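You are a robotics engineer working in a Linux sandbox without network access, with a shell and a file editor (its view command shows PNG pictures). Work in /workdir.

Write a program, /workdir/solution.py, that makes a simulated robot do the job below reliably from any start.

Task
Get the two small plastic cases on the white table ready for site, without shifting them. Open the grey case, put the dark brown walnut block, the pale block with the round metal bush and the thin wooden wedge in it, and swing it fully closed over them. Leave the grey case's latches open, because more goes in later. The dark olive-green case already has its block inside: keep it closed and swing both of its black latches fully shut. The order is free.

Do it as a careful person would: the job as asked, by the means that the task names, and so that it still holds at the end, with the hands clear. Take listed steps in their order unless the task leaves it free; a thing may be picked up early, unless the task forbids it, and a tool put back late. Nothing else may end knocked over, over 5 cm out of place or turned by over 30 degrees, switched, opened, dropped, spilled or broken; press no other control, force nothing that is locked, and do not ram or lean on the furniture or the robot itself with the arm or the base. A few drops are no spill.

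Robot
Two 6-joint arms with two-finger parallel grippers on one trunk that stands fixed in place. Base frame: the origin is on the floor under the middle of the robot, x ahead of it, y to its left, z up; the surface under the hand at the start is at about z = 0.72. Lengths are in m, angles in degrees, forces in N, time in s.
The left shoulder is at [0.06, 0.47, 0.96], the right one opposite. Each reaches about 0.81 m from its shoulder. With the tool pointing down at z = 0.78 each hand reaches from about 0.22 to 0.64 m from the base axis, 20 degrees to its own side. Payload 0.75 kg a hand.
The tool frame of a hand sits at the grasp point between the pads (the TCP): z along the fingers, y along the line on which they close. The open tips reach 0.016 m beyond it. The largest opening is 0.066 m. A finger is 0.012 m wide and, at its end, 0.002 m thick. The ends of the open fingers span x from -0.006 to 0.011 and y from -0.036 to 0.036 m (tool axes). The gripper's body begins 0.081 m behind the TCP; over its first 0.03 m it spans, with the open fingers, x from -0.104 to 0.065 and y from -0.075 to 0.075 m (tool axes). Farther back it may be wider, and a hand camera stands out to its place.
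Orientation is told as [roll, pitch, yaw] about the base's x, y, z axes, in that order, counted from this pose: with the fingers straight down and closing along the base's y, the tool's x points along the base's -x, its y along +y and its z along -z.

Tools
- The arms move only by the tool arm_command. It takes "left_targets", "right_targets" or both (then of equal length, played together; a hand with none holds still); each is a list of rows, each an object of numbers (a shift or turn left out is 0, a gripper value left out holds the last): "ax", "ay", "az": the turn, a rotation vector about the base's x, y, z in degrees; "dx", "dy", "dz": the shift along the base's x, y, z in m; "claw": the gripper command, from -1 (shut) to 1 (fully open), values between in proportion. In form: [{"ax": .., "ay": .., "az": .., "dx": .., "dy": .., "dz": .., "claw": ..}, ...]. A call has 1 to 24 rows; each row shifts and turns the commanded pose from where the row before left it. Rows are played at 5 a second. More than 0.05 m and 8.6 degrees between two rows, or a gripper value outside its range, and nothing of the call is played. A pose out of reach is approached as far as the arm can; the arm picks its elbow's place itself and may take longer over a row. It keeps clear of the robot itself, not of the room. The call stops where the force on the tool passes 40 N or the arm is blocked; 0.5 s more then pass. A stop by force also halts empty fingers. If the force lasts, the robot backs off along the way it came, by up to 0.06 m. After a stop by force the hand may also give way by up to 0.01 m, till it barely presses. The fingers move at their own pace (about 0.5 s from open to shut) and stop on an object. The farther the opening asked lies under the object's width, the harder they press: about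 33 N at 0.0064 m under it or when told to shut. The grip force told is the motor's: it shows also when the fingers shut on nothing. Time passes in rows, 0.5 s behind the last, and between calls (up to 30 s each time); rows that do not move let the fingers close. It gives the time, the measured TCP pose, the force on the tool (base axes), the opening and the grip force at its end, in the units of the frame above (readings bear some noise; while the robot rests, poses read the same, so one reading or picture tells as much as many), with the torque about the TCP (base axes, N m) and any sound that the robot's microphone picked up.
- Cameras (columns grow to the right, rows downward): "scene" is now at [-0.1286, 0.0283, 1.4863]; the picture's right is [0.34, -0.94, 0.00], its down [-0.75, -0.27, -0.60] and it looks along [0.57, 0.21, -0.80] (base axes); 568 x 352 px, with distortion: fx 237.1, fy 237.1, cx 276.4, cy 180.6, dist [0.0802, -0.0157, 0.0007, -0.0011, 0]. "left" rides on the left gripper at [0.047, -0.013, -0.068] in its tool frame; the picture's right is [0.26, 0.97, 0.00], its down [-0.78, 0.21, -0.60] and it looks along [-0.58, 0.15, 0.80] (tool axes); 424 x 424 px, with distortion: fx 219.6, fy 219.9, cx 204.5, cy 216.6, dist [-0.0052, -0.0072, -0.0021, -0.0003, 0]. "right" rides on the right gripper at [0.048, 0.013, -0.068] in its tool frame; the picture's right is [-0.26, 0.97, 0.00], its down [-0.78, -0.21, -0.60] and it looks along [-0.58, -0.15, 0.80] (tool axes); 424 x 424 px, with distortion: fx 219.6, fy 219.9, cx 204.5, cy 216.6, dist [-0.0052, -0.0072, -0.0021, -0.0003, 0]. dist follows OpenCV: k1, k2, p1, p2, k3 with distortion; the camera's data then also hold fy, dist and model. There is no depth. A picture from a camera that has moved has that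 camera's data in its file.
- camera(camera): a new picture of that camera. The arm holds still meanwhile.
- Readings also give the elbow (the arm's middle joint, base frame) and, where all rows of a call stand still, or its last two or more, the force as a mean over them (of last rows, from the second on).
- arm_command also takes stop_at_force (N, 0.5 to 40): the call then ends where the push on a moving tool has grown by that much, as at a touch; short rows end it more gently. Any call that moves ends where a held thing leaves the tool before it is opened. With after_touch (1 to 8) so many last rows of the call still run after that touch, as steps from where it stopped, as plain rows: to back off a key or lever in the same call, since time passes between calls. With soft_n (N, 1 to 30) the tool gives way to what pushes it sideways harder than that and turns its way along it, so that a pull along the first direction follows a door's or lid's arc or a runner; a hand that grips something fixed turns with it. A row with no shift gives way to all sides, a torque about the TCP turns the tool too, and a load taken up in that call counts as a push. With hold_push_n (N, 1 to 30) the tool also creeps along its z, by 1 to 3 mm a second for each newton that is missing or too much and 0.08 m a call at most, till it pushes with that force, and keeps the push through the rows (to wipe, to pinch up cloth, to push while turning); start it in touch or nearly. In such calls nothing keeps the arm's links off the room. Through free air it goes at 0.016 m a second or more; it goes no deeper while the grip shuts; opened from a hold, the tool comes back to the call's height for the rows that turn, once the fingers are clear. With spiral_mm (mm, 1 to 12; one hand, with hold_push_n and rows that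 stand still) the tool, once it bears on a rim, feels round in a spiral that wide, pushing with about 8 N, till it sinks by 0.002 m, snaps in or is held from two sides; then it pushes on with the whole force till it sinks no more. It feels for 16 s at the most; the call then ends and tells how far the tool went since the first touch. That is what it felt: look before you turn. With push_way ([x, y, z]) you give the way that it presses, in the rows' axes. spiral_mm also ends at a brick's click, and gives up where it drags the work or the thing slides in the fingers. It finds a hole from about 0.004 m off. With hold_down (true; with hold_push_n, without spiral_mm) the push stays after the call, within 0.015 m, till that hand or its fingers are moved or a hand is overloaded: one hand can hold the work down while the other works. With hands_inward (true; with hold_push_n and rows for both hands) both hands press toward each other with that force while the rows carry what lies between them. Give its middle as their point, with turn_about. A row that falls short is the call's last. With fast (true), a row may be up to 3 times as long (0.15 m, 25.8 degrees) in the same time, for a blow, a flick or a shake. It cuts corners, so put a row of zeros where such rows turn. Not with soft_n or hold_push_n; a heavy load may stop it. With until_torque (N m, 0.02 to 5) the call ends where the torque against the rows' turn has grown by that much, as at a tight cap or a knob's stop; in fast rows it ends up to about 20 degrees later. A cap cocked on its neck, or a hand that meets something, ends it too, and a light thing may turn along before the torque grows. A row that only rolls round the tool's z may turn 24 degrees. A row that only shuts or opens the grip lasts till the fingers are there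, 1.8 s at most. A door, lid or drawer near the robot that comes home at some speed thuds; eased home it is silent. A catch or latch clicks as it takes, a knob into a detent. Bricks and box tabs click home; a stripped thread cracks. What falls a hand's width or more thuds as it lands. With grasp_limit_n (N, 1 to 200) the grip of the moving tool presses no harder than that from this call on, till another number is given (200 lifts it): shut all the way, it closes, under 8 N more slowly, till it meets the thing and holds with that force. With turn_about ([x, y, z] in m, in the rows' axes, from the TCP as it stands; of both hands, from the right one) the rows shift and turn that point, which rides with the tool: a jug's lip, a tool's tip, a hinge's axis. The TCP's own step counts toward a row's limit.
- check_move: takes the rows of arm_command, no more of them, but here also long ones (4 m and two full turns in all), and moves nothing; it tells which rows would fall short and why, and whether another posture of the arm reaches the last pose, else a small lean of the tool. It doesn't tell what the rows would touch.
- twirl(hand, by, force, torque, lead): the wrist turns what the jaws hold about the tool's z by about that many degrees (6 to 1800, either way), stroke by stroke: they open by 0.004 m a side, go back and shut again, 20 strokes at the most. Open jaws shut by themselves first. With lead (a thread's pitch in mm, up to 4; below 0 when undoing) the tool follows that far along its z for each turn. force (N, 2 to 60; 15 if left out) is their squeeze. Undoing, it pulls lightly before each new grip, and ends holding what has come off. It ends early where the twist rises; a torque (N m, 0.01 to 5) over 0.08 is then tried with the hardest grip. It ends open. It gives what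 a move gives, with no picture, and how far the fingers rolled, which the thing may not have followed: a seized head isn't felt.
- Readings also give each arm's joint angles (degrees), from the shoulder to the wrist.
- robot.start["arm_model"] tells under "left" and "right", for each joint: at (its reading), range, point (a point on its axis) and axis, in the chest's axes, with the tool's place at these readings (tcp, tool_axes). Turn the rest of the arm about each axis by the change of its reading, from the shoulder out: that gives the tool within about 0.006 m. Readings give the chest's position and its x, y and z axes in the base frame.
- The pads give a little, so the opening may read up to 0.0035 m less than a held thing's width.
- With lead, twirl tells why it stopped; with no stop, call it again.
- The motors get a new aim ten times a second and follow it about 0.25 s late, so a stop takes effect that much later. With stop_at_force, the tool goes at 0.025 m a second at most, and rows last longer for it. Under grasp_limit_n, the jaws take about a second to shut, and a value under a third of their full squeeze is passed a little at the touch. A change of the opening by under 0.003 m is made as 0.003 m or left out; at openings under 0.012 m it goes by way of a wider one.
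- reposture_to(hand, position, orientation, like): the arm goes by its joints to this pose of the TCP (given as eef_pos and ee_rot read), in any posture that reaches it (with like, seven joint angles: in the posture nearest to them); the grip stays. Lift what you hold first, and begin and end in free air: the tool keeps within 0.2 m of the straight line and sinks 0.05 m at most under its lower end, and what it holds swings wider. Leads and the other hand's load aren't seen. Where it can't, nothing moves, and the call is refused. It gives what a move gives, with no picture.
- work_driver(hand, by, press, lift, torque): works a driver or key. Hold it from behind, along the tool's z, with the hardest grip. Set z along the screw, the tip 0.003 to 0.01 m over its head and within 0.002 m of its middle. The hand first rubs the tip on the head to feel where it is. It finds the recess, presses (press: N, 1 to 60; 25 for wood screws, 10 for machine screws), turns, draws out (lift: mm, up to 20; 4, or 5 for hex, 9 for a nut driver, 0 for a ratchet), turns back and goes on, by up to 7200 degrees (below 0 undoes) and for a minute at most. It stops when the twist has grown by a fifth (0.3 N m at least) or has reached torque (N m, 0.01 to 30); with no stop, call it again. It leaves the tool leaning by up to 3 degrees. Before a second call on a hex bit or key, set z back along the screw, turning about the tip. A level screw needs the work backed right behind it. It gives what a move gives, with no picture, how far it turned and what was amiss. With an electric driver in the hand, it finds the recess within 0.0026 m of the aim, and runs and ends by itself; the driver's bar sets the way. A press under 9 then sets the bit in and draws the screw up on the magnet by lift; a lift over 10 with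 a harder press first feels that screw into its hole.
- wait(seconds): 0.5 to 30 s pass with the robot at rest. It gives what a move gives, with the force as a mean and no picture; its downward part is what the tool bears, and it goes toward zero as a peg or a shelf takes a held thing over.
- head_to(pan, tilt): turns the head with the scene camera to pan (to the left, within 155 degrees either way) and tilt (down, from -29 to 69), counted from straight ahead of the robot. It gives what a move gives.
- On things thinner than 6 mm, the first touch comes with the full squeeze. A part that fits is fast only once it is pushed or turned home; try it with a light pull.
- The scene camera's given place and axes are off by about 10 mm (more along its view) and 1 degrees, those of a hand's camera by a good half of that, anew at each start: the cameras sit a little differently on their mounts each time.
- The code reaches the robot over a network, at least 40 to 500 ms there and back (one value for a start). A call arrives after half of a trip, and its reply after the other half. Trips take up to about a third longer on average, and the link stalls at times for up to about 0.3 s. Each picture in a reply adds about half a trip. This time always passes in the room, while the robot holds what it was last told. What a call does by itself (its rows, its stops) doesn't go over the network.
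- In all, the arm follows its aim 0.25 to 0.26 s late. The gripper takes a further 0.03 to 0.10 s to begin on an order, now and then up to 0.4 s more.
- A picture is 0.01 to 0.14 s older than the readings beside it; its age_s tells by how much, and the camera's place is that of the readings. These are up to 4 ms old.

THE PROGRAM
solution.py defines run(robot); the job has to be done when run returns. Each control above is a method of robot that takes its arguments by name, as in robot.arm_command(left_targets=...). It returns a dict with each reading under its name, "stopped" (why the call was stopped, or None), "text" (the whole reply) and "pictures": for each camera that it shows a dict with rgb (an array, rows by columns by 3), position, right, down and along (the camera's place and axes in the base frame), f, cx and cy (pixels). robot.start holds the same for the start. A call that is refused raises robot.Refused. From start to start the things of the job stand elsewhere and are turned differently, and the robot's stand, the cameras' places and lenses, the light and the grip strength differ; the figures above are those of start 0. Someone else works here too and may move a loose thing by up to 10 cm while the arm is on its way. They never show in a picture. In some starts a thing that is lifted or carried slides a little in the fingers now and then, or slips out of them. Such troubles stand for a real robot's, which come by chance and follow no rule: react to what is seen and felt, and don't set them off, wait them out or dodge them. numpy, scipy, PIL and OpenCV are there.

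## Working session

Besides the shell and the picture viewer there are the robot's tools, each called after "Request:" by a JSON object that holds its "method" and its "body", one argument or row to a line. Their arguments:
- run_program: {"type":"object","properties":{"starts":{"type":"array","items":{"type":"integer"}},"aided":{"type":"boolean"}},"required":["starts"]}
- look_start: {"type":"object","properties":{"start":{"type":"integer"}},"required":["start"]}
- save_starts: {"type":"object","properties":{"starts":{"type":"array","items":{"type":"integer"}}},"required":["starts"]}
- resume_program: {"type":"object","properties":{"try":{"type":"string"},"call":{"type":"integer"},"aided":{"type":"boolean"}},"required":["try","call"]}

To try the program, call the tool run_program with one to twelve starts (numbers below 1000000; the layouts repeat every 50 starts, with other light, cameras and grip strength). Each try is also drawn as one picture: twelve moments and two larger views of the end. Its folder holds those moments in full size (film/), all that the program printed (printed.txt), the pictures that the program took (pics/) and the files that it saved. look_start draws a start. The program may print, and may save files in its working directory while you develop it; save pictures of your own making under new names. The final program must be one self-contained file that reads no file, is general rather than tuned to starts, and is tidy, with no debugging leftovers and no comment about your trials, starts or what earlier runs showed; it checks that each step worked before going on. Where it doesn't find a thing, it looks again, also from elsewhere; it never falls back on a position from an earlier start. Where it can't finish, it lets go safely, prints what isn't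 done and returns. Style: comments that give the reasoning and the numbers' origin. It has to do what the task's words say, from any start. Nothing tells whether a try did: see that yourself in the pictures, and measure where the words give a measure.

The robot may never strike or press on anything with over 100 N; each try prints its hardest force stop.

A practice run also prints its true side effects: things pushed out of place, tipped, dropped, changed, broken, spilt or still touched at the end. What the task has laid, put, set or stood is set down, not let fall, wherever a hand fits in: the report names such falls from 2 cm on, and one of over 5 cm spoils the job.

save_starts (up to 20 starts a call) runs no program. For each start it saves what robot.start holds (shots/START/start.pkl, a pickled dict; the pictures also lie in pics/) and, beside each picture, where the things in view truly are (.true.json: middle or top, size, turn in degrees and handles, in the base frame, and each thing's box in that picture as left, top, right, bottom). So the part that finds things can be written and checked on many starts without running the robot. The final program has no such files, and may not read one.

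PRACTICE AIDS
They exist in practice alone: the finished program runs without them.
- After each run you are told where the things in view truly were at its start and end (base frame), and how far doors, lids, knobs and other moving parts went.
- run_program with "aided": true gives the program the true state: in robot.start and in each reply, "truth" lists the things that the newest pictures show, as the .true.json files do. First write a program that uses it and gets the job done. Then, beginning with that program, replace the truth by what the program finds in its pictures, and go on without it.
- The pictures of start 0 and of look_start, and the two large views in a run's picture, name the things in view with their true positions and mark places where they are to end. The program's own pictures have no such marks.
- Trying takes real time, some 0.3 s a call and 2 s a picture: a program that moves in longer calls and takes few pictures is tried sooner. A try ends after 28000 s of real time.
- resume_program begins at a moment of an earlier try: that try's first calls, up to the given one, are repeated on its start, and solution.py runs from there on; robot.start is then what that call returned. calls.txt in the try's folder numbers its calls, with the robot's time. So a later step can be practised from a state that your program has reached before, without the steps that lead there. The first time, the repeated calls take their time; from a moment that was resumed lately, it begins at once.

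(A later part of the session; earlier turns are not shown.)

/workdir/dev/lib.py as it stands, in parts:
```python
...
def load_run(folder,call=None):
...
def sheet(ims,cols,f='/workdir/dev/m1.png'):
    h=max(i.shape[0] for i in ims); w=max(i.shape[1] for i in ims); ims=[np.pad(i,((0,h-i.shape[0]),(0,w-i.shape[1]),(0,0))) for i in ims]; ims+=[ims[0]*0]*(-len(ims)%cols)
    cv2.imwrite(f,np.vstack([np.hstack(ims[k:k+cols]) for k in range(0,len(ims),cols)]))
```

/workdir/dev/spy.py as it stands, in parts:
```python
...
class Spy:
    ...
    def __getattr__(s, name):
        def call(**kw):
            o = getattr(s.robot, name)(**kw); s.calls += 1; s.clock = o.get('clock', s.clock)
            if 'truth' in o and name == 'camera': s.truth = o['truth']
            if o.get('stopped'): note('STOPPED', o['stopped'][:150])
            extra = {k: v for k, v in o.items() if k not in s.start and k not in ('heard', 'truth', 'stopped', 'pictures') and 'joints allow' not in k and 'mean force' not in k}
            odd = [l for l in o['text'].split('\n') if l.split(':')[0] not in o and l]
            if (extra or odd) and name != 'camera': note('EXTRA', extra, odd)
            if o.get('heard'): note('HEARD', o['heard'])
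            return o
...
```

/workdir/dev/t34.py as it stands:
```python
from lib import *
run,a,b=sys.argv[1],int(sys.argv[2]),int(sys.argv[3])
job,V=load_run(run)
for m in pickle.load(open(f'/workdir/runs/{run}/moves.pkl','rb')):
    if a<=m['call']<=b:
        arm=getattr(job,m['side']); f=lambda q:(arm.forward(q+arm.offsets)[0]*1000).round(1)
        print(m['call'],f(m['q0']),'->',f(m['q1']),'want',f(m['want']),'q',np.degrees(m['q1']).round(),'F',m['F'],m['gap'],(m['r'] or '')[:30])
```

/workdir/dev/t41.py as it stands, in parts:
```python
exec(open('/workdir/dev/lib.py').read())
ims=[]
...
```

```bash
cd /workdir && python3 dev/digest.py 035 | cut -c1-250
```

```text
== 035_start21
   cal 0.94 0.65 0.62 w0.71 e2 b0.47 e4 w0.56 e5 rf 1/0.58 lid 81.9/0.54 
   c59 wedge c0 r18 s0 n0.50 e5 n0.49 e4 
   DROP wedge 0.81 [0.351 0.064 0.825] TRUE oak wedge [353 87 729] 90.0 0 
   !! c79 TROUBLE the left arm was stopped: the held thing left the tool lid 82.1/0.69 0.48 w0.68 e2 b0.48 e4 w0.55 e4 
   c99 wedge c1 r11 s0 n0.50 e5 n0.51 e4 h0.43 e4 h0.58 e4 s0.61 e5 
   c131 bushed c0 r10 s0 n0.40 e4 n0.36 e3 h0.27 e2 
   DROP bushed block 1.85 [0.482 0.222 0.837] TRUE bushelock [522 235 767] -163.0 90 | brassbush 0.0 
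   !! c150 TROUBLE the left arm was stopped: the held thing left the tool lid 83.0/0.73 0.51 w0.71 e2 b0.52 e5 
   c170 bushed c0 r15 s0 n0.38 e4 n0.39 e5 h0.32 e3 h0.35 e4 s0.36 e4 
   c196 walnut c7 r21 s0 n0.70 e4 n0.67 e4 h0.66 e2 
   DROP walnut block 1.8 [0.568 0.255 0.841] TRUE roughlock [612 254 746] -6.0 0 
   !! c215 TROUBLE the left arm was stopped: the held thing left the tool lid 85.0/0.66 0.48 w0.57 e4 
   !! c234 TROUBLE the walnut block fell into the case, and there is no room to lift it and set it down lid 85.4/0.66 0.50
== 035_start27
   cal 0.94 0.66 0.60 w0.71 e7 b0.46 e6 w0.54 e5 rf 2/0.57 lid 82.2/0.54 
   c57 wedge c0 r11 s0 n0.46 e5 n0.49 e5 h0.55 e6 
   DROP wedge 1.27 [0.349 0.066 0.864] TRUE oak wedge [388 25 731] 22.0 0 
   !! c76 TROUBLE the left arm was stopped: the held thing left the tool lid 83.1/0.71 0.50 w0.71 e7 b0.46 e7 w0.54 e5 
   c95 bushed c2 r9 s8 n0.42 e7 
   c99 walnut c0 r16 s0 n0.67 e8 
   c104 walnut c0 r20 s0 n0.69 e8 n0.69 e8 h0.55 e9 
   DROP walnut block 1.48 [0.521 0.323 0.837] TRUE roughlock [543 332 811] 43.0 13 feel[0.8, 0.4, 5.1] feel[2.9, 0.2, 7.8] 
   !! c133 TROUBLE the left arm was stopped: the held thing left the tool lid 82.7/0.73 0.50 w0.67 e7 b0.45 e6 w0.53 e5 
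   c151 bushed c2 r10 s8 n0.39 e7 n0.43 e7 h0.37 e6 
   DROP bushed block 1.28 [0.354 0.313 0.835] TRUE bushelock [415 363 758] -1.0 180 | brassbush 0.0 
   !! c168 TROUBLE the left arm was stopped: the held thing left the tool lid 83.2/0.72 0.51 w0.52 e8 b0.42 e8 w0.55 e6 
   c187 walnut c0 r9 s8 n0.59 e9 n0.61 e9 h0.57 e8 h0.58 e9 feel[2.9, -0.9, 4.7] s0.57 e9 
   c214 bushed c4 r19 s0 n0.34 e8 n0.34 e7 
   c221 bushed c4 r18 s0 n0.34 e8 n0.34 e8 
   !! c234 TROUBLE the bushed block is not between the fingers as it should be lid 83.4/0.70 0.51 b0.36 e8 w0.53 e5 
   c252 bushed c1 r6 s0 n0.36 e7 n0.39 e7 
   c259 bushed c1 r5 s24 n0.37 e9 
   c264 bushed c1 r6 s24 n0.37 e9 n0.35 e9 
   c270 bushed c1 r6 s0 n0.38 e9 
   c274 bushed c1 r6 s24 n0.38 e9 n0.37 e9 
   c280 bushed c4 r18 s16 n0.39 e377 
   !! c285 TROUBLE there is no room to grasp the wedge lid 83.1/0.74 0.52 b0.39 e9 w0.55 e5 
   c304 bushed c1 r6 s0 n0.36 e7 n0.39 e7 h0.35 e7 h0.37 e7 feel[0.5, -0.1, 5.0] feel[12.4, -7.6, 16.6] s0.12 e25 
   !! c331 TROUBLE the bushed block doesn't show where it was set down lid 87.4/0.64 0.50 b0.38 e6 w0.55 e5 
   !! c350 TROUBLE there is no room to grasp the wedge
== 035_start28
   cal 0.94 0.66 0.65 w0.73 e3 b0.47 e2 w0.54 e3 rf 2/0.54 lid 81.9/0.53 
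   c56 wedge c0 r17 s0 n0.43 e3 n0.44 e3 h0.50 e4 
   !! c76 HEARD thud 
   DROP wedge 1.89 [0.512 0.154 0.857] TRUE oak wedge [503 152 736] -154.0 0 
   !! c78 TROUBLE the left arm was stopped: the held thing left the tool lid 82.2/0.68 0.50 w0.73 e4 b0.47 e2 w0.58 e4 
   c98 wedge c1 r3 s0 
   !! c101 STOPPED stopped in row 3 (left hand): the force on the tool passed its limit at 40 N (the readings are from after the stop); the commanded pose is now 
   !! c101 EXTRA {'stops so far': '1, the hardest at 40 N', 'stopped in row 3 (left hand)': 'the force on the tool passed its limit at 40 N (the readings are fro 
   !! c102 STOPPED stopped in row 2 (left hand): the force on the tool passed its limit at 40 N (the readings are from after the stop); the commanded pose is now 
   !! c102 EXTRA {'stops so far': '2, the hardest at 40 N', 'stopped in row 2 (left hand)': 'the force on the tool passed its limit at 40 N (the readings are fro 
   !! c103 EXTRA {'stops so far': '2, the hardest at 40 N'} [] 
   !! c104 EXTRA {'stops so far': '2, the hardest at 40 N'} [] 
   !! c105 EXTRA {'stops so far': '2, the hardest at 40 N'} [] n0.63 e4 
   !! c107 EXTRA {'stops so far': '2, the hardest at 40 N'} [] 
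   !! c108 EXTRA {'stops so far': '2, the hardest at 40 N'} [] n0.57 e4 
   !! c110 EXTRA {'stops so far': '2, the hardest at 40 N'} [] 
   !! c111 EXTRA {'stops so far': '2, the hardest at 40 N'} [] 
   !! c112 EXTRA {'stops so far': '2, the hardest at 40 N'} [] feel[-4.1, 2.7, -5.1] 
   !! c113 EXTRA {'stops so far': '2, the hardest at 40 N'} [] 
   !! c114 EXTRA {'stops so far': '2, the hardest at 40 N'} [] 
   !! c115 EXTRA {'stops so far': '2, the hardest at 40 N'} [] h0.54 e4 
   !! c117 EXTRA {'stops so far': '2, the hardest at 40 N'} [] 
   !! c118 EXTRA {'stops so far': '2, the hardest at 40 N'} [] h0.59 e3 
   !! c120 EXTRA {'stops so far': '2, the hardest at 40 N'} [] 
   !! c121 EXTRA {'stops so far': '2, the hardest at 40 N'} [] 
   !! c122 EXTRA {'stops so far': '2, the hardest at 40 N'} [] 
   !! c123 EXTRA {'stops so far': '2, the hardest at 40 N'} [] 
   !! c124 EXTRA {'stops so far': '2, the hardest at 40 N'} [] 
   !! c125 EXTRA {'stops so far': '2, the hardest at 40 N'} [] 
   !! c126 EXTRA {'stops so far': '2, the hardest at 40 N'} [] 
   !! c127 EXTRA {'stops so far': '2, the hardest at 40 N'} [] s0.59 e4 
   c128 bushed c0 r12 s8 
   !! c129 EXTRA {'stops so far': '2, the hardest at 40 N'} [] 
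   !! c130 EXTRA {'stops so far': '2, the hardest at 40 N'} [] n0.37 e3 
   !! c132 EXTRA {'stops so far': '2, the hardest at 40 N'} [] n0.34 e3 
   !! c134 EXTRA {'stops so far': '2, the hardest at 40 N'} [] 
   !! c135 EXTRA {'stops so far': '2, the hardest at 40 N'} [] 
   !! c136 EXTRA {'stops so far': '2, the hardest at 40 N'} [] 
   !! c137 EXTRA {'stops so far': '2, the hardest at 40 N'} [] 
   !! c138 EXTRA {'stops so far': '2, the hardest at 40 N'} [] 
   !! c139 EXTRA {'stops so far': '2, the hardest at 40 N'} [] h0.39 e3 
   !! c141 EXTRA {'stops so far': '2, the hardest at 40 N'} [] 
   !! c142 EXTRA {'stops so far': '2, the hardest at 40 N'} [] 
   !! c142 HEARD thud, thud 
   !! c143 EXTRA {'stops so far': '2, the hardest at 40 N'} [] 
   DROP bushed block 1.49 [0.37 0.203 0.843] TRUE bushelock [304 421 30] 14.0 90 
   !! c144 TROUBLE the left arm was stopped: the held thing left the tool 
   !! c145 EXTRA {'stops so far': '2, the hardest at 40 N'} [] 
   !! c146 EXTRA {'stops so far': '2, the hardest at 40 N'} [] 
   !! c148 EXTRA {'stops so far': '2, the hardest at 40 N'} [] 
   !! c150 EXTRA {'stops so far': '2, the hardest at 40 N'} [] 
   !! c152 EXTRA {'stops so far': '2, the hardest at 40 N'} [] 
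   !! c154 EXTRA {'stops so far': '2, the hardest at 40 N'} [] 
   !! c156 EXTRA {'stops so far': '2, the hardest at 40 N'} [] 
   !! c158 EXTRA {'stops so far': '2, the hardest at 40 N'} [] 
   !! c160 EXTRA {'stops so far': '2, the hardest at 40 N'} [] lid 83.7/0.71 0.51 w0.72 e4 b0.20 e? 
   c161 walnut c0 r24 s0 
   !! c162 EXTRA {'stops so far': '2, the hardest at 40 N'} [] 
   !! c163 EXTRA {'stops so far': '2, the hardest at 40 N'} [] n0.70 e3 
   !! c165 EXTRA {'stops so far': '2, the hardest at 40 N'} [] n0.71 e3 
   !! c167 EXTRA {'stops so far': '2, the hardest at 40 N'} [] 
   !! c168 EXTRA {'stops so far': '2, the hardest at 40 N'} [] 
   !! c169 EXTRA {'stops so far': '2, the hardest at 40 N'} [] 
   !! c170 EXTRA {'stops so far': '2, the hardest at 40 N'} [] 
   !! c171 EXTRA {'stops so far': '2, the hardest at 40 N'} [] h0.62 e3 
   !! c173 EXTRA {'stops so far': '2, the hardest at 40 N'} [] 
   !! c174 EXTRA {'stops so far': '2, the hardest at 40 N'} [] 
   !! c175 EXTRA {'stops so far': '2, the hardest at 40 N'} [] 
   !! c176 EXTRA {'stops so far': '2, the hardest at 40 N'} [] 
   DROP walnut block 1.96 [0.591 0.23 0.852] TRUE roughlock [593 233 746] -170.0 1 
   !! c177 TROUBLE the left arm was stopped: the held thing left the tool 
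   !! c178 EXTRA {'stops so far': '2, the hardest at 40 N'} [] 
   !! c179 EXTRA {'stops so far': '2, the hardest at 40 N'} [] 
   !! c180 EXTRA {'stops so far': '2, the hardest at 40 N'} [] 
   !! c182 EXTRA {'stops so far': '2, the hardest at 40 N'} [] 
   !! c184 EXTRA {'stops so far': '2, the hardest at 40 N'} [] 
   !! c186 EXTRA {'stops so far': '2, the hardest at 40 N'} [] 
   !! c188 EXTRA {'stops so far': '2, the hardest at 40 N'} [] 
   !! c190 EXTRA {'stops so far': '2, the hardest at 40 N'} [] 
   !! c192 EXTRA {'stops so far': '2, the hardest at 40 N'} [] 
   !! c194 EXTRA {'stops so far': '2, the hardest at 40 N'} [] 
   !! c196 EXTRA {'stops so far': '2, the hardest at 40 N'} [] lid 83.0/0.69 0.51 w0.63 e5 b0.27 e? 
   c197 walnut c1 r10 s8 
   !! c198 EXTRA {'stops so far': '2, the hardest at 40 N'} [] 
   !! c199 EXTRA {'stops so far': '2, the hardest at 40 N'} [] 
   !! c200 EXTRA {'stops so far': '2, the hardest at 40 N'} [] n0.58 e5 
   !! c202 EXTRA {'stops so far': '2, the hardest at 40 N'} [] n0.60 e5 
   !! c204 EXTRA {'stops so far': '2, the hardest at 40 N'} [] 
   !! c205 EXTRA {'stops so far': '2, the hardest at 40 N'} [] 
   !! c206 EXTRA {'stops so far': '2, the hardest at 40 N'} [] 
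   !! c207 EXTRA {'stops so far': '2, the hardest at 40 N'} [] 
   !! c208 EXTRA {'stops so far': '2, the hardest at 40 N'} [] 
   !! c209 EXTRA {'stops so far': '2, the hardest at 40 N'} [] h0.56 e5 
   !! c211 EXTRA {'stops so far': '2, the hardest at 40 N'} [] h0.57 e5 
   !! c213 EXTRA {'stops so far': '2, the hardest at 40 N'} [] 
   !! c214 EXTRA {'stops so far': '2, the hardest at 40 N'} [] 
   !! c215 EXTRA {'stops so far': '2, the hardest at 40 N'} [] 
   !! c216 EXTRA {'stops so far': '2, the hardest at 40 N'} [] 
   !! c217 EXTRA {'stops so far': '2, the hardest at 40 N'} [] 
   !! c218 EXTRA {'stops so far': '2, the hardest at 40 N'} [] 
   !! c219 EXTRA {'stops so far': '2, the hardest at 40 N'} [] 
   !! c220 EXTRA {'stops so far': '2, the hardest at 40 N'} [] s0.55 e4 
   !! c221 TROUBLE there is no room to grasp the bushed block 
   !! c222 EXTRA {'stops so far': '2, the hardest at 40 N'} [] 
   !! c223 EXTRA {'stops so far': '2, the hardest at 40 N'} [] 
   !! c224 EXTRA {'stops so far': '2, the hardest at 40 N'} [] 
   !! c226 EXTRA {'stops so far': '2, the hardest at 40 N'} [] 
   !! c228 EXTRA {'stops so far': '2, the hardest at 40 N'} [] 
   !! c230 EXTRA {'stops so far': '2, the hardest at 40 N'} [] 
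   !! c232 EXTRA {'stops so far': '2, the hardest at 40 N'} [] 
   !! c234 EXTRA {'stops so far': '2, the hardest at 40 N'} [] 
   !! c236 EXTRA {'stops so far': '2, the hardest at 40 N'} [] 
   !! c238 EXTRA {'stops so far': '2, the hardest at 40 N'} [] 
   !! c240 EXTRA {'stops so far': '2, the hardest at 40 N'} [] lid 84.0/0.67 0.51 b0.27 e? 
   !! c241 TROUBLE the bushed block is nowhere to be seen 
   !! c242 EXTRA {'stops so far': '2, the hardest at 40 N'} [] 
   !! c243 EXTRA {'stops so far': '2, the hardest at 40 N'} [] 
   !! c245 EXTRA {'stops so far': '2, the hardest at 40 N'} [] 
   !! c247 EXTRA {'stops so far': '2, the hardest at 40 N'} [] 
   !! c249 EXTRA {'stops so far': '2, the hardest at 40 N'} [] 
   !! c251 EXTRA {'stops so far': '2, the hardest at 40 N'} [] 
   !! c253 EXTRA {'stops so far': '2, the hardest at 40 N'} [] 
   !! c255 EXTRA {'stops so far': '2, the hardest at 40 N'} [] 
   !! c257 EXTRA {'stops so far': '2, the hardest at 40 N'} [] 
   !! c259 EXTRA {'stops so far': '2, the hardest at 40 N'} [] lid 84.0/0.69 0.51 b0.27 e? 
   !! c260 TROUBLE there is no room to grasp the bushed block 
   !! c261 EXTRA {'stops so far': '2, the hardest at 40 N'} [] 
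   !! c262 EXTRA {'stops so far': '2, the hardest at 40 N'} [] 
   !! c264 EXTRA {'stops so far': '2, the hardest at 40 N'} [] 
   !! c266 EXTRA {'stops so far': '2, the hardest at 40 N'} [] 
   !! c268 EXTRA {'stops so far': '2, the hardest at 40 N'} [] 
   !! c270 EXTRA {'stops so far': '2, the hardest at 40 N'} [] 
   !! c272 EXTRA {'stops so far': '2, the hardest at 40 N'} [] 
   !! c274 EXTRA {'stops so far': '2, the hardest at 40 N'} [] 
   !! c276 EXTRA {'stops so far': '2, the hardest at 40 N'} [] 
   !! c278 EXTRA {'stops so far': '2, the hardest at 40 N'} [] lid 84.1/0.66 0.50 b0.24 e? 
   !! c279 TROUBLE the bushed block is nowhere to be seen 
   !! c280 EXTRA {'stops so far': '2, the hardest at 40 N'} [] 
   !! c281 EXTRA {'stops so far': '2, the hardest at 40 N'} []
== 035_start29
   cal 0.91 0.61 0.62 w0.72 e4 b0.39 e3 w0.52 e4 rf 1/0.53 lid 80.8/0.53 
   c58 wedge c0 r15 s0 n0.50 e4 n0.53 e3 h0.55 e3 
   !! c72 HEARD thud 
   DROP wedge 1.85 [0.458 0.172 0.858] TRUE oak wedge [473 174 736] 0.0 0 
   !! c74 TROUBLE the left arm was stopped: the held thing left the tool lid 81.5/0.69 0.49 w0.71 e4 b0.40 e3 w0.59 e5 
   c93 wedge c0 r10 s0 n0.66 e7 n0.65 e6 h0.62 e5 h0.62 e7 s0.63 e7 
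   c120 bushed c0 r8 s0 n0.35 e3 n0.37 e3 h0.32 e3 
   !! c136 HEARD thud 
   DROP bushed block 1.04 [0.319 0.37 0.845] TRUE bushelock [313 366 740] -85.0 0 | brassbush 0.0 
   !! c138 TROUBLE the left arm was stopped: the held thing left the tool lid 82.2/0.73 0.50 w0.72 e4 b0.42 e3 
   c156 bushed c1 r9 s0 n0.39 e3 n0.36 e3 h0.36 e3 h0.38 e5 s0.51 e4 
   c179 walnut c1 r24 s0 n0.69 e4 n0.69 e5 h0.60 e4 
   DROP walnut block 1.71 [0.544 0.275 0.896] TRUE roughlock [612 234 756] -139.0 90 
   !! c195 TROUBLE the left arm was stopped: the held thing left the tool lid 80.9/0.72 0.50 w0.57 e7 
   c215 walnut c0 r10 s8 n0.57 e8 n0.62 e7 h0.40 e6 h0.57 e5 s0.53 e6
== 035_start30
   cal 0.93 0.66 0.65 w0.71 e4 b0.45 e4 w0.54 e4 rf 1/0.54 lid 81.5/0.54 
   c57 wedge c0 r17 s0 n0.47 e5 n0.43 e5 h0.46 e5 
   !! c75 HEARD thud 
   DROP wedge 1.78 [0.473 0.152 0.859] TRUE oak wedge [495 164 736] 8.0 0 
   !! c77 TROUBLE the left arm was stopped: the held thing left the tool lid 82.3/0.68 0.48 w0.71 e4 b0.45 e4 w0.58 e3 
   c96 wedge c0 r2 s0 n0.62 e4 n0.53 e4 h0.48 e5 h0.45 e5 s0.64 e6 
   c127 bushed c4 r8 s0 n0.45 e4 n0.35 e5 h0.36 e6 
   !! c143 HEARD thud, thud 
   DROP bushed block 1.13 [0.315 0.281 0.876] TRUE bushelock [-40 378 30] 71.0 90 
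   !! c145 TROUBLE the left arm was stopped: the held thing left the tool lid 83.3/0.70 0.50 w0.71 e4 b0.25 e1117 
   c162 walnut c0 r20 s0 n0.70 e4 n0.70 e4 feel[1.3, -2.3, 9.9] 
   !! c176 TROUBLE a finger has met something beside the walnut block lid 82.4/0.68 0.48 w0.70 e4 b0.27 e? 
   c197 walnut c1 r22 s0 n0.68 e3 n0.70 e3 h0.59 e5 
   DROP walnut block 1.19 [0.341 0.399 0.854] TRUE roughlock [350 409 740] 53.0 0 
   !! c213 TROUBLE the left arm was stopped: the held thing left the tool lid 83.5/0.67 0.49 w0.70 e5 b0.22 e1057 
   c231 walnut c0 r18 s0 n0.68 e4 n0.71 e3 h0.53 e5 h0.56 e6 feel[1.6, 0.1, 4.8] s0.55 e5 
   !! c254 TROUBLE the bushed block is nowhere to be seen lid 84.2/0.69 0.50 b0.25 e1116 
   !! c274 TROUBLE the bushed block is nowhere to be seen lid 83.6/0.67 0.48 b0.29 e1041 
   !! c293 TROUBLE there is no room to grasp the bushed block
```

```bash
cd /workdir && sed -i "s/k not in ('heard', 'truth', 'stopped', 'pictures')/k not in ('heard', 'truth', 'stopped', 'pictures', 'stops so far')/" dev/spy.py && python3 dev/t34.py 035_start28 97 115 | cut -c1-220; grep -n "c9[89]\]\|c10[0-9]\]" runs/035_start28/notes.txt | grep -v "stops so far': '2, the hardest at 40 N'} " | cut -c1-250; echo; python3 dev/t34.py 035_start30 162 177 | cut -c1-220; grep "c16[2-9]\]\|c17[0-7]\]" runs/035_start30/notes.txt | cut -c1-200;  grep "c19[7-9]\]\|c20[0-9]\]" runs/035_start30/notes.txt | cut -c1-200
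```

```text
97 [ 331.3  137.5 1040.1] -> [ 299.8  380.8 1028.3] want [ 300.  380. 1020.] q [ 19. -14. 112.  -0.  90.  15.] F [13.3 -6.4  6.3] 0.066 
100 [ 299.8  380.8 1028.3] -> [540.  169.5 801.2] want [545.4 167.  815. ] q [  31.   67.   29.    4.   94. -128.] F [-30.5  18.    1.9] 0.046 
101 [540.  169.5 801.2] -> [546.7 167.2 812.8] want [545.3 167.  815. ] q [  30.   63.   34.    4.   89. -129.] F [ 20.  -11.8   0.9] 0.046 stopped in row 3 (left hand): 
102 [546.7 167.2 812.8] -> [550.6 165.  819.3] want [545.4 167.  815. ] q [  30.   61.   36.    4.   87. -129.] F [11.5 -6.5  3.6] 0.046 stopped in row 2 (left hand): 
103 [550.6 165.  819.3] -> [550.4 164.4 815.8] want [545.4 167.  815. ] q [  30.   62.   36.    4.   86. -129.] F [-19.6  10.9   0.8] 0.046 
104 [550.4 164.4 815.8] -> [545.6 166.7 817.4] want [545.3 167.  815. ] q [  30.   62.   35.    4.   89. -129.] F [-31.4  18.1   0.4] 0.046 
105 [545.6 166.7 817.4] -> [545.7 167.1 814.6] want [545.3 167.  815. ] q [  30.   63.   34.    4.   89. -128.] F [-27.4  15.6   1.5] 0.046 
107 [545.7 167.1 814.6] -> [535.9 166.7 771.8] want [536.6 164.  774.6] q [  31.   62.   43.    4.   81. -128.] F [11.8 -5.5  1.7] 0.046 
108 [535.9 166.7 771.8] -> [535.2 165.9 773.2] want [536.6 164.  774.6] q [  31.   62.   43.    4.   81. -128.] F [-27.1  16.1   3.1] 0.046 
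110 [535.2 165.9 773.2] -> [538.8 161.7 771.7] want [536.  163.6 767.7] q [  31.   63.   42.    4.   80. -128.] F [-0.8 -0.9  4.8] 0.046 
111 [538.8 161.7 771.7] -> [536.7 163.4 767.4] want [536.  163.6 767.7] q [  31.   63.   42.    5.   80. -128.] F [-12.2   6.8   3.5] 0.046 
112 [536.7 163.4 767.4] -> [529.7 165.3 748.8] want [533.8 162.6 753.9] q [  31.   64.   44.    5.   78. -128.] F [-16.9  10.1   4.6] 0.046 
113 [529.7 165.3 748.8] -> [529.9 163.1 746.3] want [532.9 162.1 748. ] q [  32.   65.   43.    4.   79. -128.] F [-25.3  16.3   5.9] 0.046 
115 [531.4 162.2 745.7] -> [534.5 159.6 836.7] want [531.4 162.2 840.7] q [  32.   59.   37.    4.   90. -126.] F [-3.4  1.8 -8.7] 0.029 
26:[178 c98] lid [82.2 -0.   1.8 -0.6] 0.68
27:[178 c98] grey case [0.6837 0.2032 0.7971 0.4279] 0.5
28:[178 c98] walnut block [436.  395.6 742.5] yaw 25.1 tilt 0.0 0.73 TRUE roughlock [434 398 740] 25.0 0
29:[178 c98] bushed block [306.  182.2 741.6] yaw 4.7 tilt 0.0 0.47 TRUE bushelock [305 184 741] -175.0 1 | brassbush 0.0
30:[178 c98] wedge [505.  148.3 735.7] yaw -155.2 tilt 0.0 0.58 TRUE oak wedge [503 152 736] -154.0 0
31:[178 c98] mark hinge l -0.0 | pull c [519 205 758] -89.0 0
32:[178 c98] pack wedge cost 0.9 room 3 hold [-32.   0.  10.] shift [0. 0. 4.]
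33:[200 c101] STOPPED stopped in row 3 (left hand): the force on the tool passed its limit at 40 N (the readings are from after the stop); the commanded pose is now the mea
34:[200 c101] EXTRA {'stops so far': '1, the hardest at 40 N', 'stopped in row 3 (left hand)': 'the force on the tool passed its limit at 40 N (the readings are from after the stop); the commanded pose is now the measured one'} []
35:[201 c102] STOPPED stopped in row 2 (left hand): the force on the tool passed its limit at 40 N (the readings are from after the stop); the commanded pose is now the mea
36:[201 c102] EXTRA {'stops so far': '2, the hardest at 40 N', 'stopped in row 2 (left hand)': 'the force on the tool passed its limit at 40 N (the readings are from after the stop); the commanded pose is now the measured one'} []
40:[204 c106] near wedge [503.2 148.  737.6] yaw -154.3 tilt 0.0 0.63 TRUE oak wedge [503 152 736] -154.0 0
41:[204 c106] near bushed block [257.    2.  745.7] yaw 2.6 tilt 0.0 0.14 TRUE bushelock [305 184 741] -175.0 1 | brassbush 0.0
42:[204 c106] near walnut block None 0.0 TRUE roughlock [434 398 740] 25.0 0
45:[208 c109] near wedge [503.8 148.1 737.7] yaw -154.2 tilt 0.0 0.57 TRUE oak wedge [503 152 736] -154.0 0
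46:[208 c109] near bushed block None 0.0 TRUE bushelock [305 184 741] -175.0 1 | brassbush 0.0
47:[208 c109] near walnut block None 0.0 TRUE roughlock [434 398 740] 25.0 0

164 [ 317.1  347.  1030.3] -> [405.6 404.5 811.1] want [414.5 401.3 816.3] q [  17.   17.  121.  -17.   40. -100.] F [ 1.4 -0.5  5.5] 0.0661 
165 [405.6 404.5 811.1] -> [416.6 400.8 817.4] want [414.5 401.3 816.3] q [  17.   17.  120.  -16.   39. -101.] F [-2.5 -0.4 -8.4] 0.0661 
166 [416.6 400.8 817.4] -> [417.9 400.7 818.2] want [414.5 401.3 816.3] q [  17.   17.  120.  -17.   39. -100.] F [10.1 -2.6 -6.1] 0.0661 
167 [417.9 400.7 818.2] -> [416.4 399.7 817.2] want [414.5 401.3 816.3] q [  17.   17.  120.  -16.   39. -100.] F [12.5 -3.  -3.5] 0.0661 
169 [416.4 399.7 817.2] -> [415.4 402.8 787.2] want [418.4 403.9 788.5] q [ 17.  21. 121. -18.  34. -99.] F [ 4.2 -2.6  6.1] 0.0661 
170 [415.4 402.8 787.2] -> [415.7 405.6 786.7] want [418.4 403.9 788.5] q [ 16.  21. 121. -18.  35. -99.] F [-12.6   2.5   1.6] 0.0661 
171 [415.7 405.6 786.7] -> [418.7 403.8 790. ] want [418.4 403.9 788.5] q [ 16.  21. 121. -18.  35. -99.] F [-3.1  0.7 -7.3] 0.0661 
173 [418.7 403.8 790. ] -> [421.2 405.  784.2] want [419.2 404.6 781.4] q [ 16.  22. 121. -19.  33. -98.] F [ 5.3 -2.3  5.9] 0.0661 
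174 [421.2 405.  784.2] -> [417.6 405.9 780.2] want [419.2 404.6 781.4] q [ 16.  22. 121. -18.  34. -99.] F [-13.2   4.1   1.8] 0.0661 
175 [417.6 405.9 780.2] -> [419.4 403.9 782.1] want [419.2 404.6 781.4] q [ 16.  22. 120. -18.  34. -99.] F [ 2.  -0.6 -7.7] 0.0661 
176 [419.4 403.9 782.1] -> [421.9 404.2 777.6] want [420.6 406.5 767.6] q [ 16.  23. 120. -19.  32. -98.] F [-15.7   0.3  27.4] 0.0661 
[275 c162] lid [83.3 -0.   0.4 -0.4] 0.7
[275 c162] grey case [0.6782 0.2063 0.7974 0.7431] 0.5
[275 c162] walnut block [420.3 409.  742.2] yaw 52.9 tilt 0.0 0.71 TRUE roughlock [424 409 740] 53.0 0
[275 c162] bushed block [806.8 521.3 744.4] yaw -1.7 tilt 1.1 0.25 TRUE bushelock [-40 378  30] 71.0 90
[275 c162] mark pull c [519 205 758] -89.0 1 | hinge l -0.0 | pull  l 82.4 | hingec [529 -90 776] -90.0 0
[275 c162] pack walnut block cost 0.2 room 20 hold [3. 0. 5.] shift [0. 0. 4.]
[297 c168] near walnut block [421.2 407.7 742. ] yaw 52.9 tilt 0.0 0.7 TRUE roughlock [424 409 740] 53.0 0
[300 c172] near walnut block [421.3 407.4 741.8] yaw 52.8 tilt 0.0 0.7 TRUE roughlock [424 409 740] 53.0 0
[306 c176]    feel [ 1.3 -2.3  9.9] [-15.7   0.3  27.4]
[306 c176] TROUBLE a finger has met something beside the walnut block
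[343 c197] lid [82.4  0.   0.3 -0.2] 0.68
[343 c197] grey case [0.6785 0.2066 0.7966 0.7231] 0.48
[343 c197] walnut block [421.1 408.9 742.3] yaw 52.8 tilt 0.0 0.7 TRUE roughlock [424 409 740] 53.0 0
[343 c197] bushed block [685.8 482.8 764.8] yaw 98.5 tilt 32.2 0.27 TRUE 
[343 c197] mark hinge l -0.0 | pull c [519 205 758] -89.0 1 | hingec [529 -90 776] -90.0 0 | pull  l 82.4
[343 c197] pack walnut block cost 1.2 room 22 hold [-9.  0. 15.] shift [0. 0. 4.]
[369 c201] near walnut block [422.  407.7 742.3] yaw 52.8 tilt 0.0 0.68 TRUE roughlock [424 409 740] 53.0 0
[371 c203] near walnut block [421.8 407.5 741.6] yaw 52.9 tilt 0.0 0.7 TRUE roughlock [424 409 740] 53.0 0
[374 c205]    feel [ 0.6  0.7 -0.8] [-12.3   3.2   5.7]
[375 c206]    feel [-0.2 -0.6 -0.3] [-11.7   2.8   6.1]
[377 c207] gap 0.0594
[379 c209] in hand [ 2.1  1.5 -0.2  0.2] 0.59 0.59 gap 0.0594 [424.6 406.  832.7] yaw 53.0 tilt 0.1 TRUE roughlock [428 408 830] 53.0 0
```

```bash
cd /workdir && grep "c2[5-8][0-9]\]\|c9[5-9]\]\|c10[0-4]\]" runs/035_start27/notes.txt | grep -v feel | cut -c1-190; cat > dev/t42.py <<'EOF'
exec(open('/workdir/dev/lib.py').read())
job,V=load_run('035_start27',280); ims=[]
for n,v in V.items():
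    if not isinstance(n,str) and 252<n<=285:
        ims.append(cv2.putText(np.ascontiguousarray(v.rgb[...,::-1]),str(n),(5,20),0,0.7,(0,0,255),2))
sheet(ims,4)
EOF
python3 dev/t42.py
```

```text
[162 c95] lid [83.1 -0.   2.4  1.8] 0.71
[162 c95] grey case [0.6794 0.2141 0.792  1.0973] 0.5
[162 c95] walnut block [395.4 394.6 738.5] yaw 90.5 tilt 0.0 0.71 TRUE roughlock [400 390 740] 90.0 0
[162 c95] bushed block [303.4 311.3 736.7] yaw 76.7 tilt 0.0 0.46 TRUE bushelock [307 307 740] -104.0 0 | brassbush 0.0
[162 c95] wedge [386.7  29.8 729.8] yaw 23.3 tilt 0.0 0.54 TRUE oak wedge [388  25 731] 22.0 0
[162 c95] mark hinge l -0.0 | pull c [519 205 758] -90.0 0
[162 c95] pack bushed block cost 2.4 room 9 hold [28.  0. 16.] shift [-4.  7.  4.]
[181 c98] near bushed block [303.1 311.4 736.8] yaw 77.1 tilt 0.0 0.42 TRUE bushelock [307 307 740] -104.0 0 | brassbush 0.0
[181 c98] near wedge [323.3 303.7 737.6] yaw -103.1 tilt 90.0 0.43 TRUE oak wedge [388  25 731] 22.0 0
[181 c98] near walnut block [396.2 396.5 736.3] yaw 90.6 tilt 0.0 0.53 TRUE roughlock [400 390 740] 90.0 0
[184 c99] mark pull c [519 205 758] -90.0 0 | hinge l -0.0
[184 c99] pack walnut block cost 0.2 room 16 hold [-9.  0.  5.] shift [0. 0. 4.]
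[196 c103] near walnut block [471.2 423.9 735.8] yaw 90.2 tilt 0.0 0.67 TRUE roughlock [476 419 740] 90.0 0
[196 c103] near wedge [563.8 410.1 733.2] yaw 93.2 tilt 0.0 0.34 TRUE oak wedge [388  25 731] 22.0 0
[196 c103] near bushed block [302.1 310.  737. ] yaw 77.4 tilt 0.0 0.37 TRUE bushelock [307 307 740] -104.0 0 | brassbush 0.0
[198 c104] mark pull c [519 205 758] -90.0 0
[198 c104] pack walnut block cost 0.2 room 20 hold [-9.  0.  5.] shift [0. 0. 4.]
[486 c252] lid [83.4 -0.   0.2 -0.7] 0.7
[486 c252] grey case [0.6808 0.2194 0.7921 3.1272] 0.51
[486 c252] bushed block [411.2 368.2 752.9] yaw -0.2 tilt 0.0 0.36 TRUE bushelock [415 363 758] -1.0 180
[486 c252] wedge [387.3  29.8 728.7] yaw 22.9 tilt 0.0 0.53 TRUE oak wedge [388  25 731] 22.0 0
[486 c252] mark hinge l -0.0 | pull c [520 205 758] -88.0 1 | pull  l 81.8
[486 c252] pack bushed block cost 1.2 room 6 hold [-3.  0. 16.] shift [0. 0. 4.]
[508 c255] near bushed block [410.5 367.4 754. ] yaw -0.5 tilt 0.0 0.36 TRUE bushelock [415 363 758] -1.0 180
[508 c255] near wedge [430.7 396.5 731.9] yaw 176.2 tilt 0.0 0.37 TRUE oak wedge [388  25 731] 22.0 0
[511 c258] near bushed block [410.3 367.4 754.4] yaw -0.6 tilt 0.0 0.39 TRUE bushelock [415 363 758] -1.0 180
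[511 c258] near wedge [398.5 376.4 730.5] yaw 90.5 tilt 0.0 0.4 TRUE oak wedge [388  25 731] 22.0 0
[514 c259] mark pull c [520 205 758] -88.0 1
[514 c259] pack bushed block cost 1.2 room 5 hold [-9.  0. 15.] shift [12. 21.  4.]
[526 c263] near bushed block [409.6 368.5 753.5] yaw -0.5 tilt 0.0 0.37 TRUE bushelock [415 363 758] -1.0 180
[526 c263] near wedge [404.  341.7 732. ] yaw -3.7 tilt 0.0 0.48 TRUE oak wedge [388  25 731] 22.0 0
[528 c264] mark pull c [520 205 758] -88.0 1 | pull  l 81.8
[528 c264] pack bushed block cost 1.1 room 6 hold [-3.  0. 15.] shift [ 0. 24.  4.]
[532 c267] near bushed block [409.4 368.8 753.4] yaw -0.6 tilt 0.0 0.37 TRUE bushelock [415 363 758] -1.0 180
[532 c267] near wedge [410.3 341.1 731.6] yaw -3.6 tilt 0.0 0.49 TRUE oak wedge [388  25 731] 22.0 0
[534 c269] near bushed block [409.2 368.2 754.4] yaw -0.4 tilt 0.0 0.35 TRUE bushelock [415 363 758] -1.0 180
[534 c269] near wedge [400.  387.7 732. ] yaw 178.6 tilt 0.0 0.47 TRUE oak wedge [388  25 731] 22.0 0
[537 c270] mark pull c [520 205 758] -88.0 1
[537 c270] pack bushed block cost 1.2 room 6 hold [-9.  0. 15.] shift [0. 0. 4.]
[540 c273] near bushed block [409.4 368.6 753.7] yaw -0.6 tilt 0.0 0.38 TRUE bushelock [415 363 758] -1.0 180
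[540 c273] near wedge [404.  341.5 731.9] yaw -178.0 tilt 0.0 0.47 TRUE oak wedge [388  25 731] 22.0 0
[542 c274] mark pull c [520 205 758] -88.0 1 | pull  l 81.8
[542 c274] pack bushed block cost 1.2 room 6 hold [-9.  0. 15.] shift [ 0. 24.  4.]
[546 c277] near bushed block [409.4 368.6 753.5] yaw -0.7 tilt 0.0 0.38 TRUE bushelock [415 363 758] -1.0 180
[546 c277] near wedge [396.1 341.1 731.1] yaw -177.7 tilt 0.0 0.48 TRUE oak wedge [388  25 731] 22.0 0
[549 c279] near bushed block [409.4 368.3 754.4] yaw -0.5 tilt 0.0 0.37 TRUE bushelock [415 363 758] -1.0 180
[549 c279] near wedge [407.6 338.1 737.9] yaw 179.6 tilt 90.0 0.46 TRUE oak wedge [388  25 731] 22.0 0
[551 c280] mark pull c [520 205 758] -88.0 1
[551 c280] pack bushed block cost 4 room 18 hold [ 3.  2. 42.] shift [ 0. 16.  4.]
[564 c284] near bushed block [760.8 512.5 746.1] yaw 176.0 tilt 90.0 0.39 TRUE bushelock [415 363 758] -1.0 180
[564 c284] near wedge [415.1 340.3 736.5] yaw -8.0 tilt 90.0 0.38 TRUE oak wedge [388  25 731] 22.0 0
[567 c285] mark pull c [520 205 758] -88.0 1 | pull  l 81.8
[567 c285] TROUBLE there is no room to grasp the wedge
[570 c286] mark pull c [520 205 758] -88.0 1 | pull  l 81.8
```

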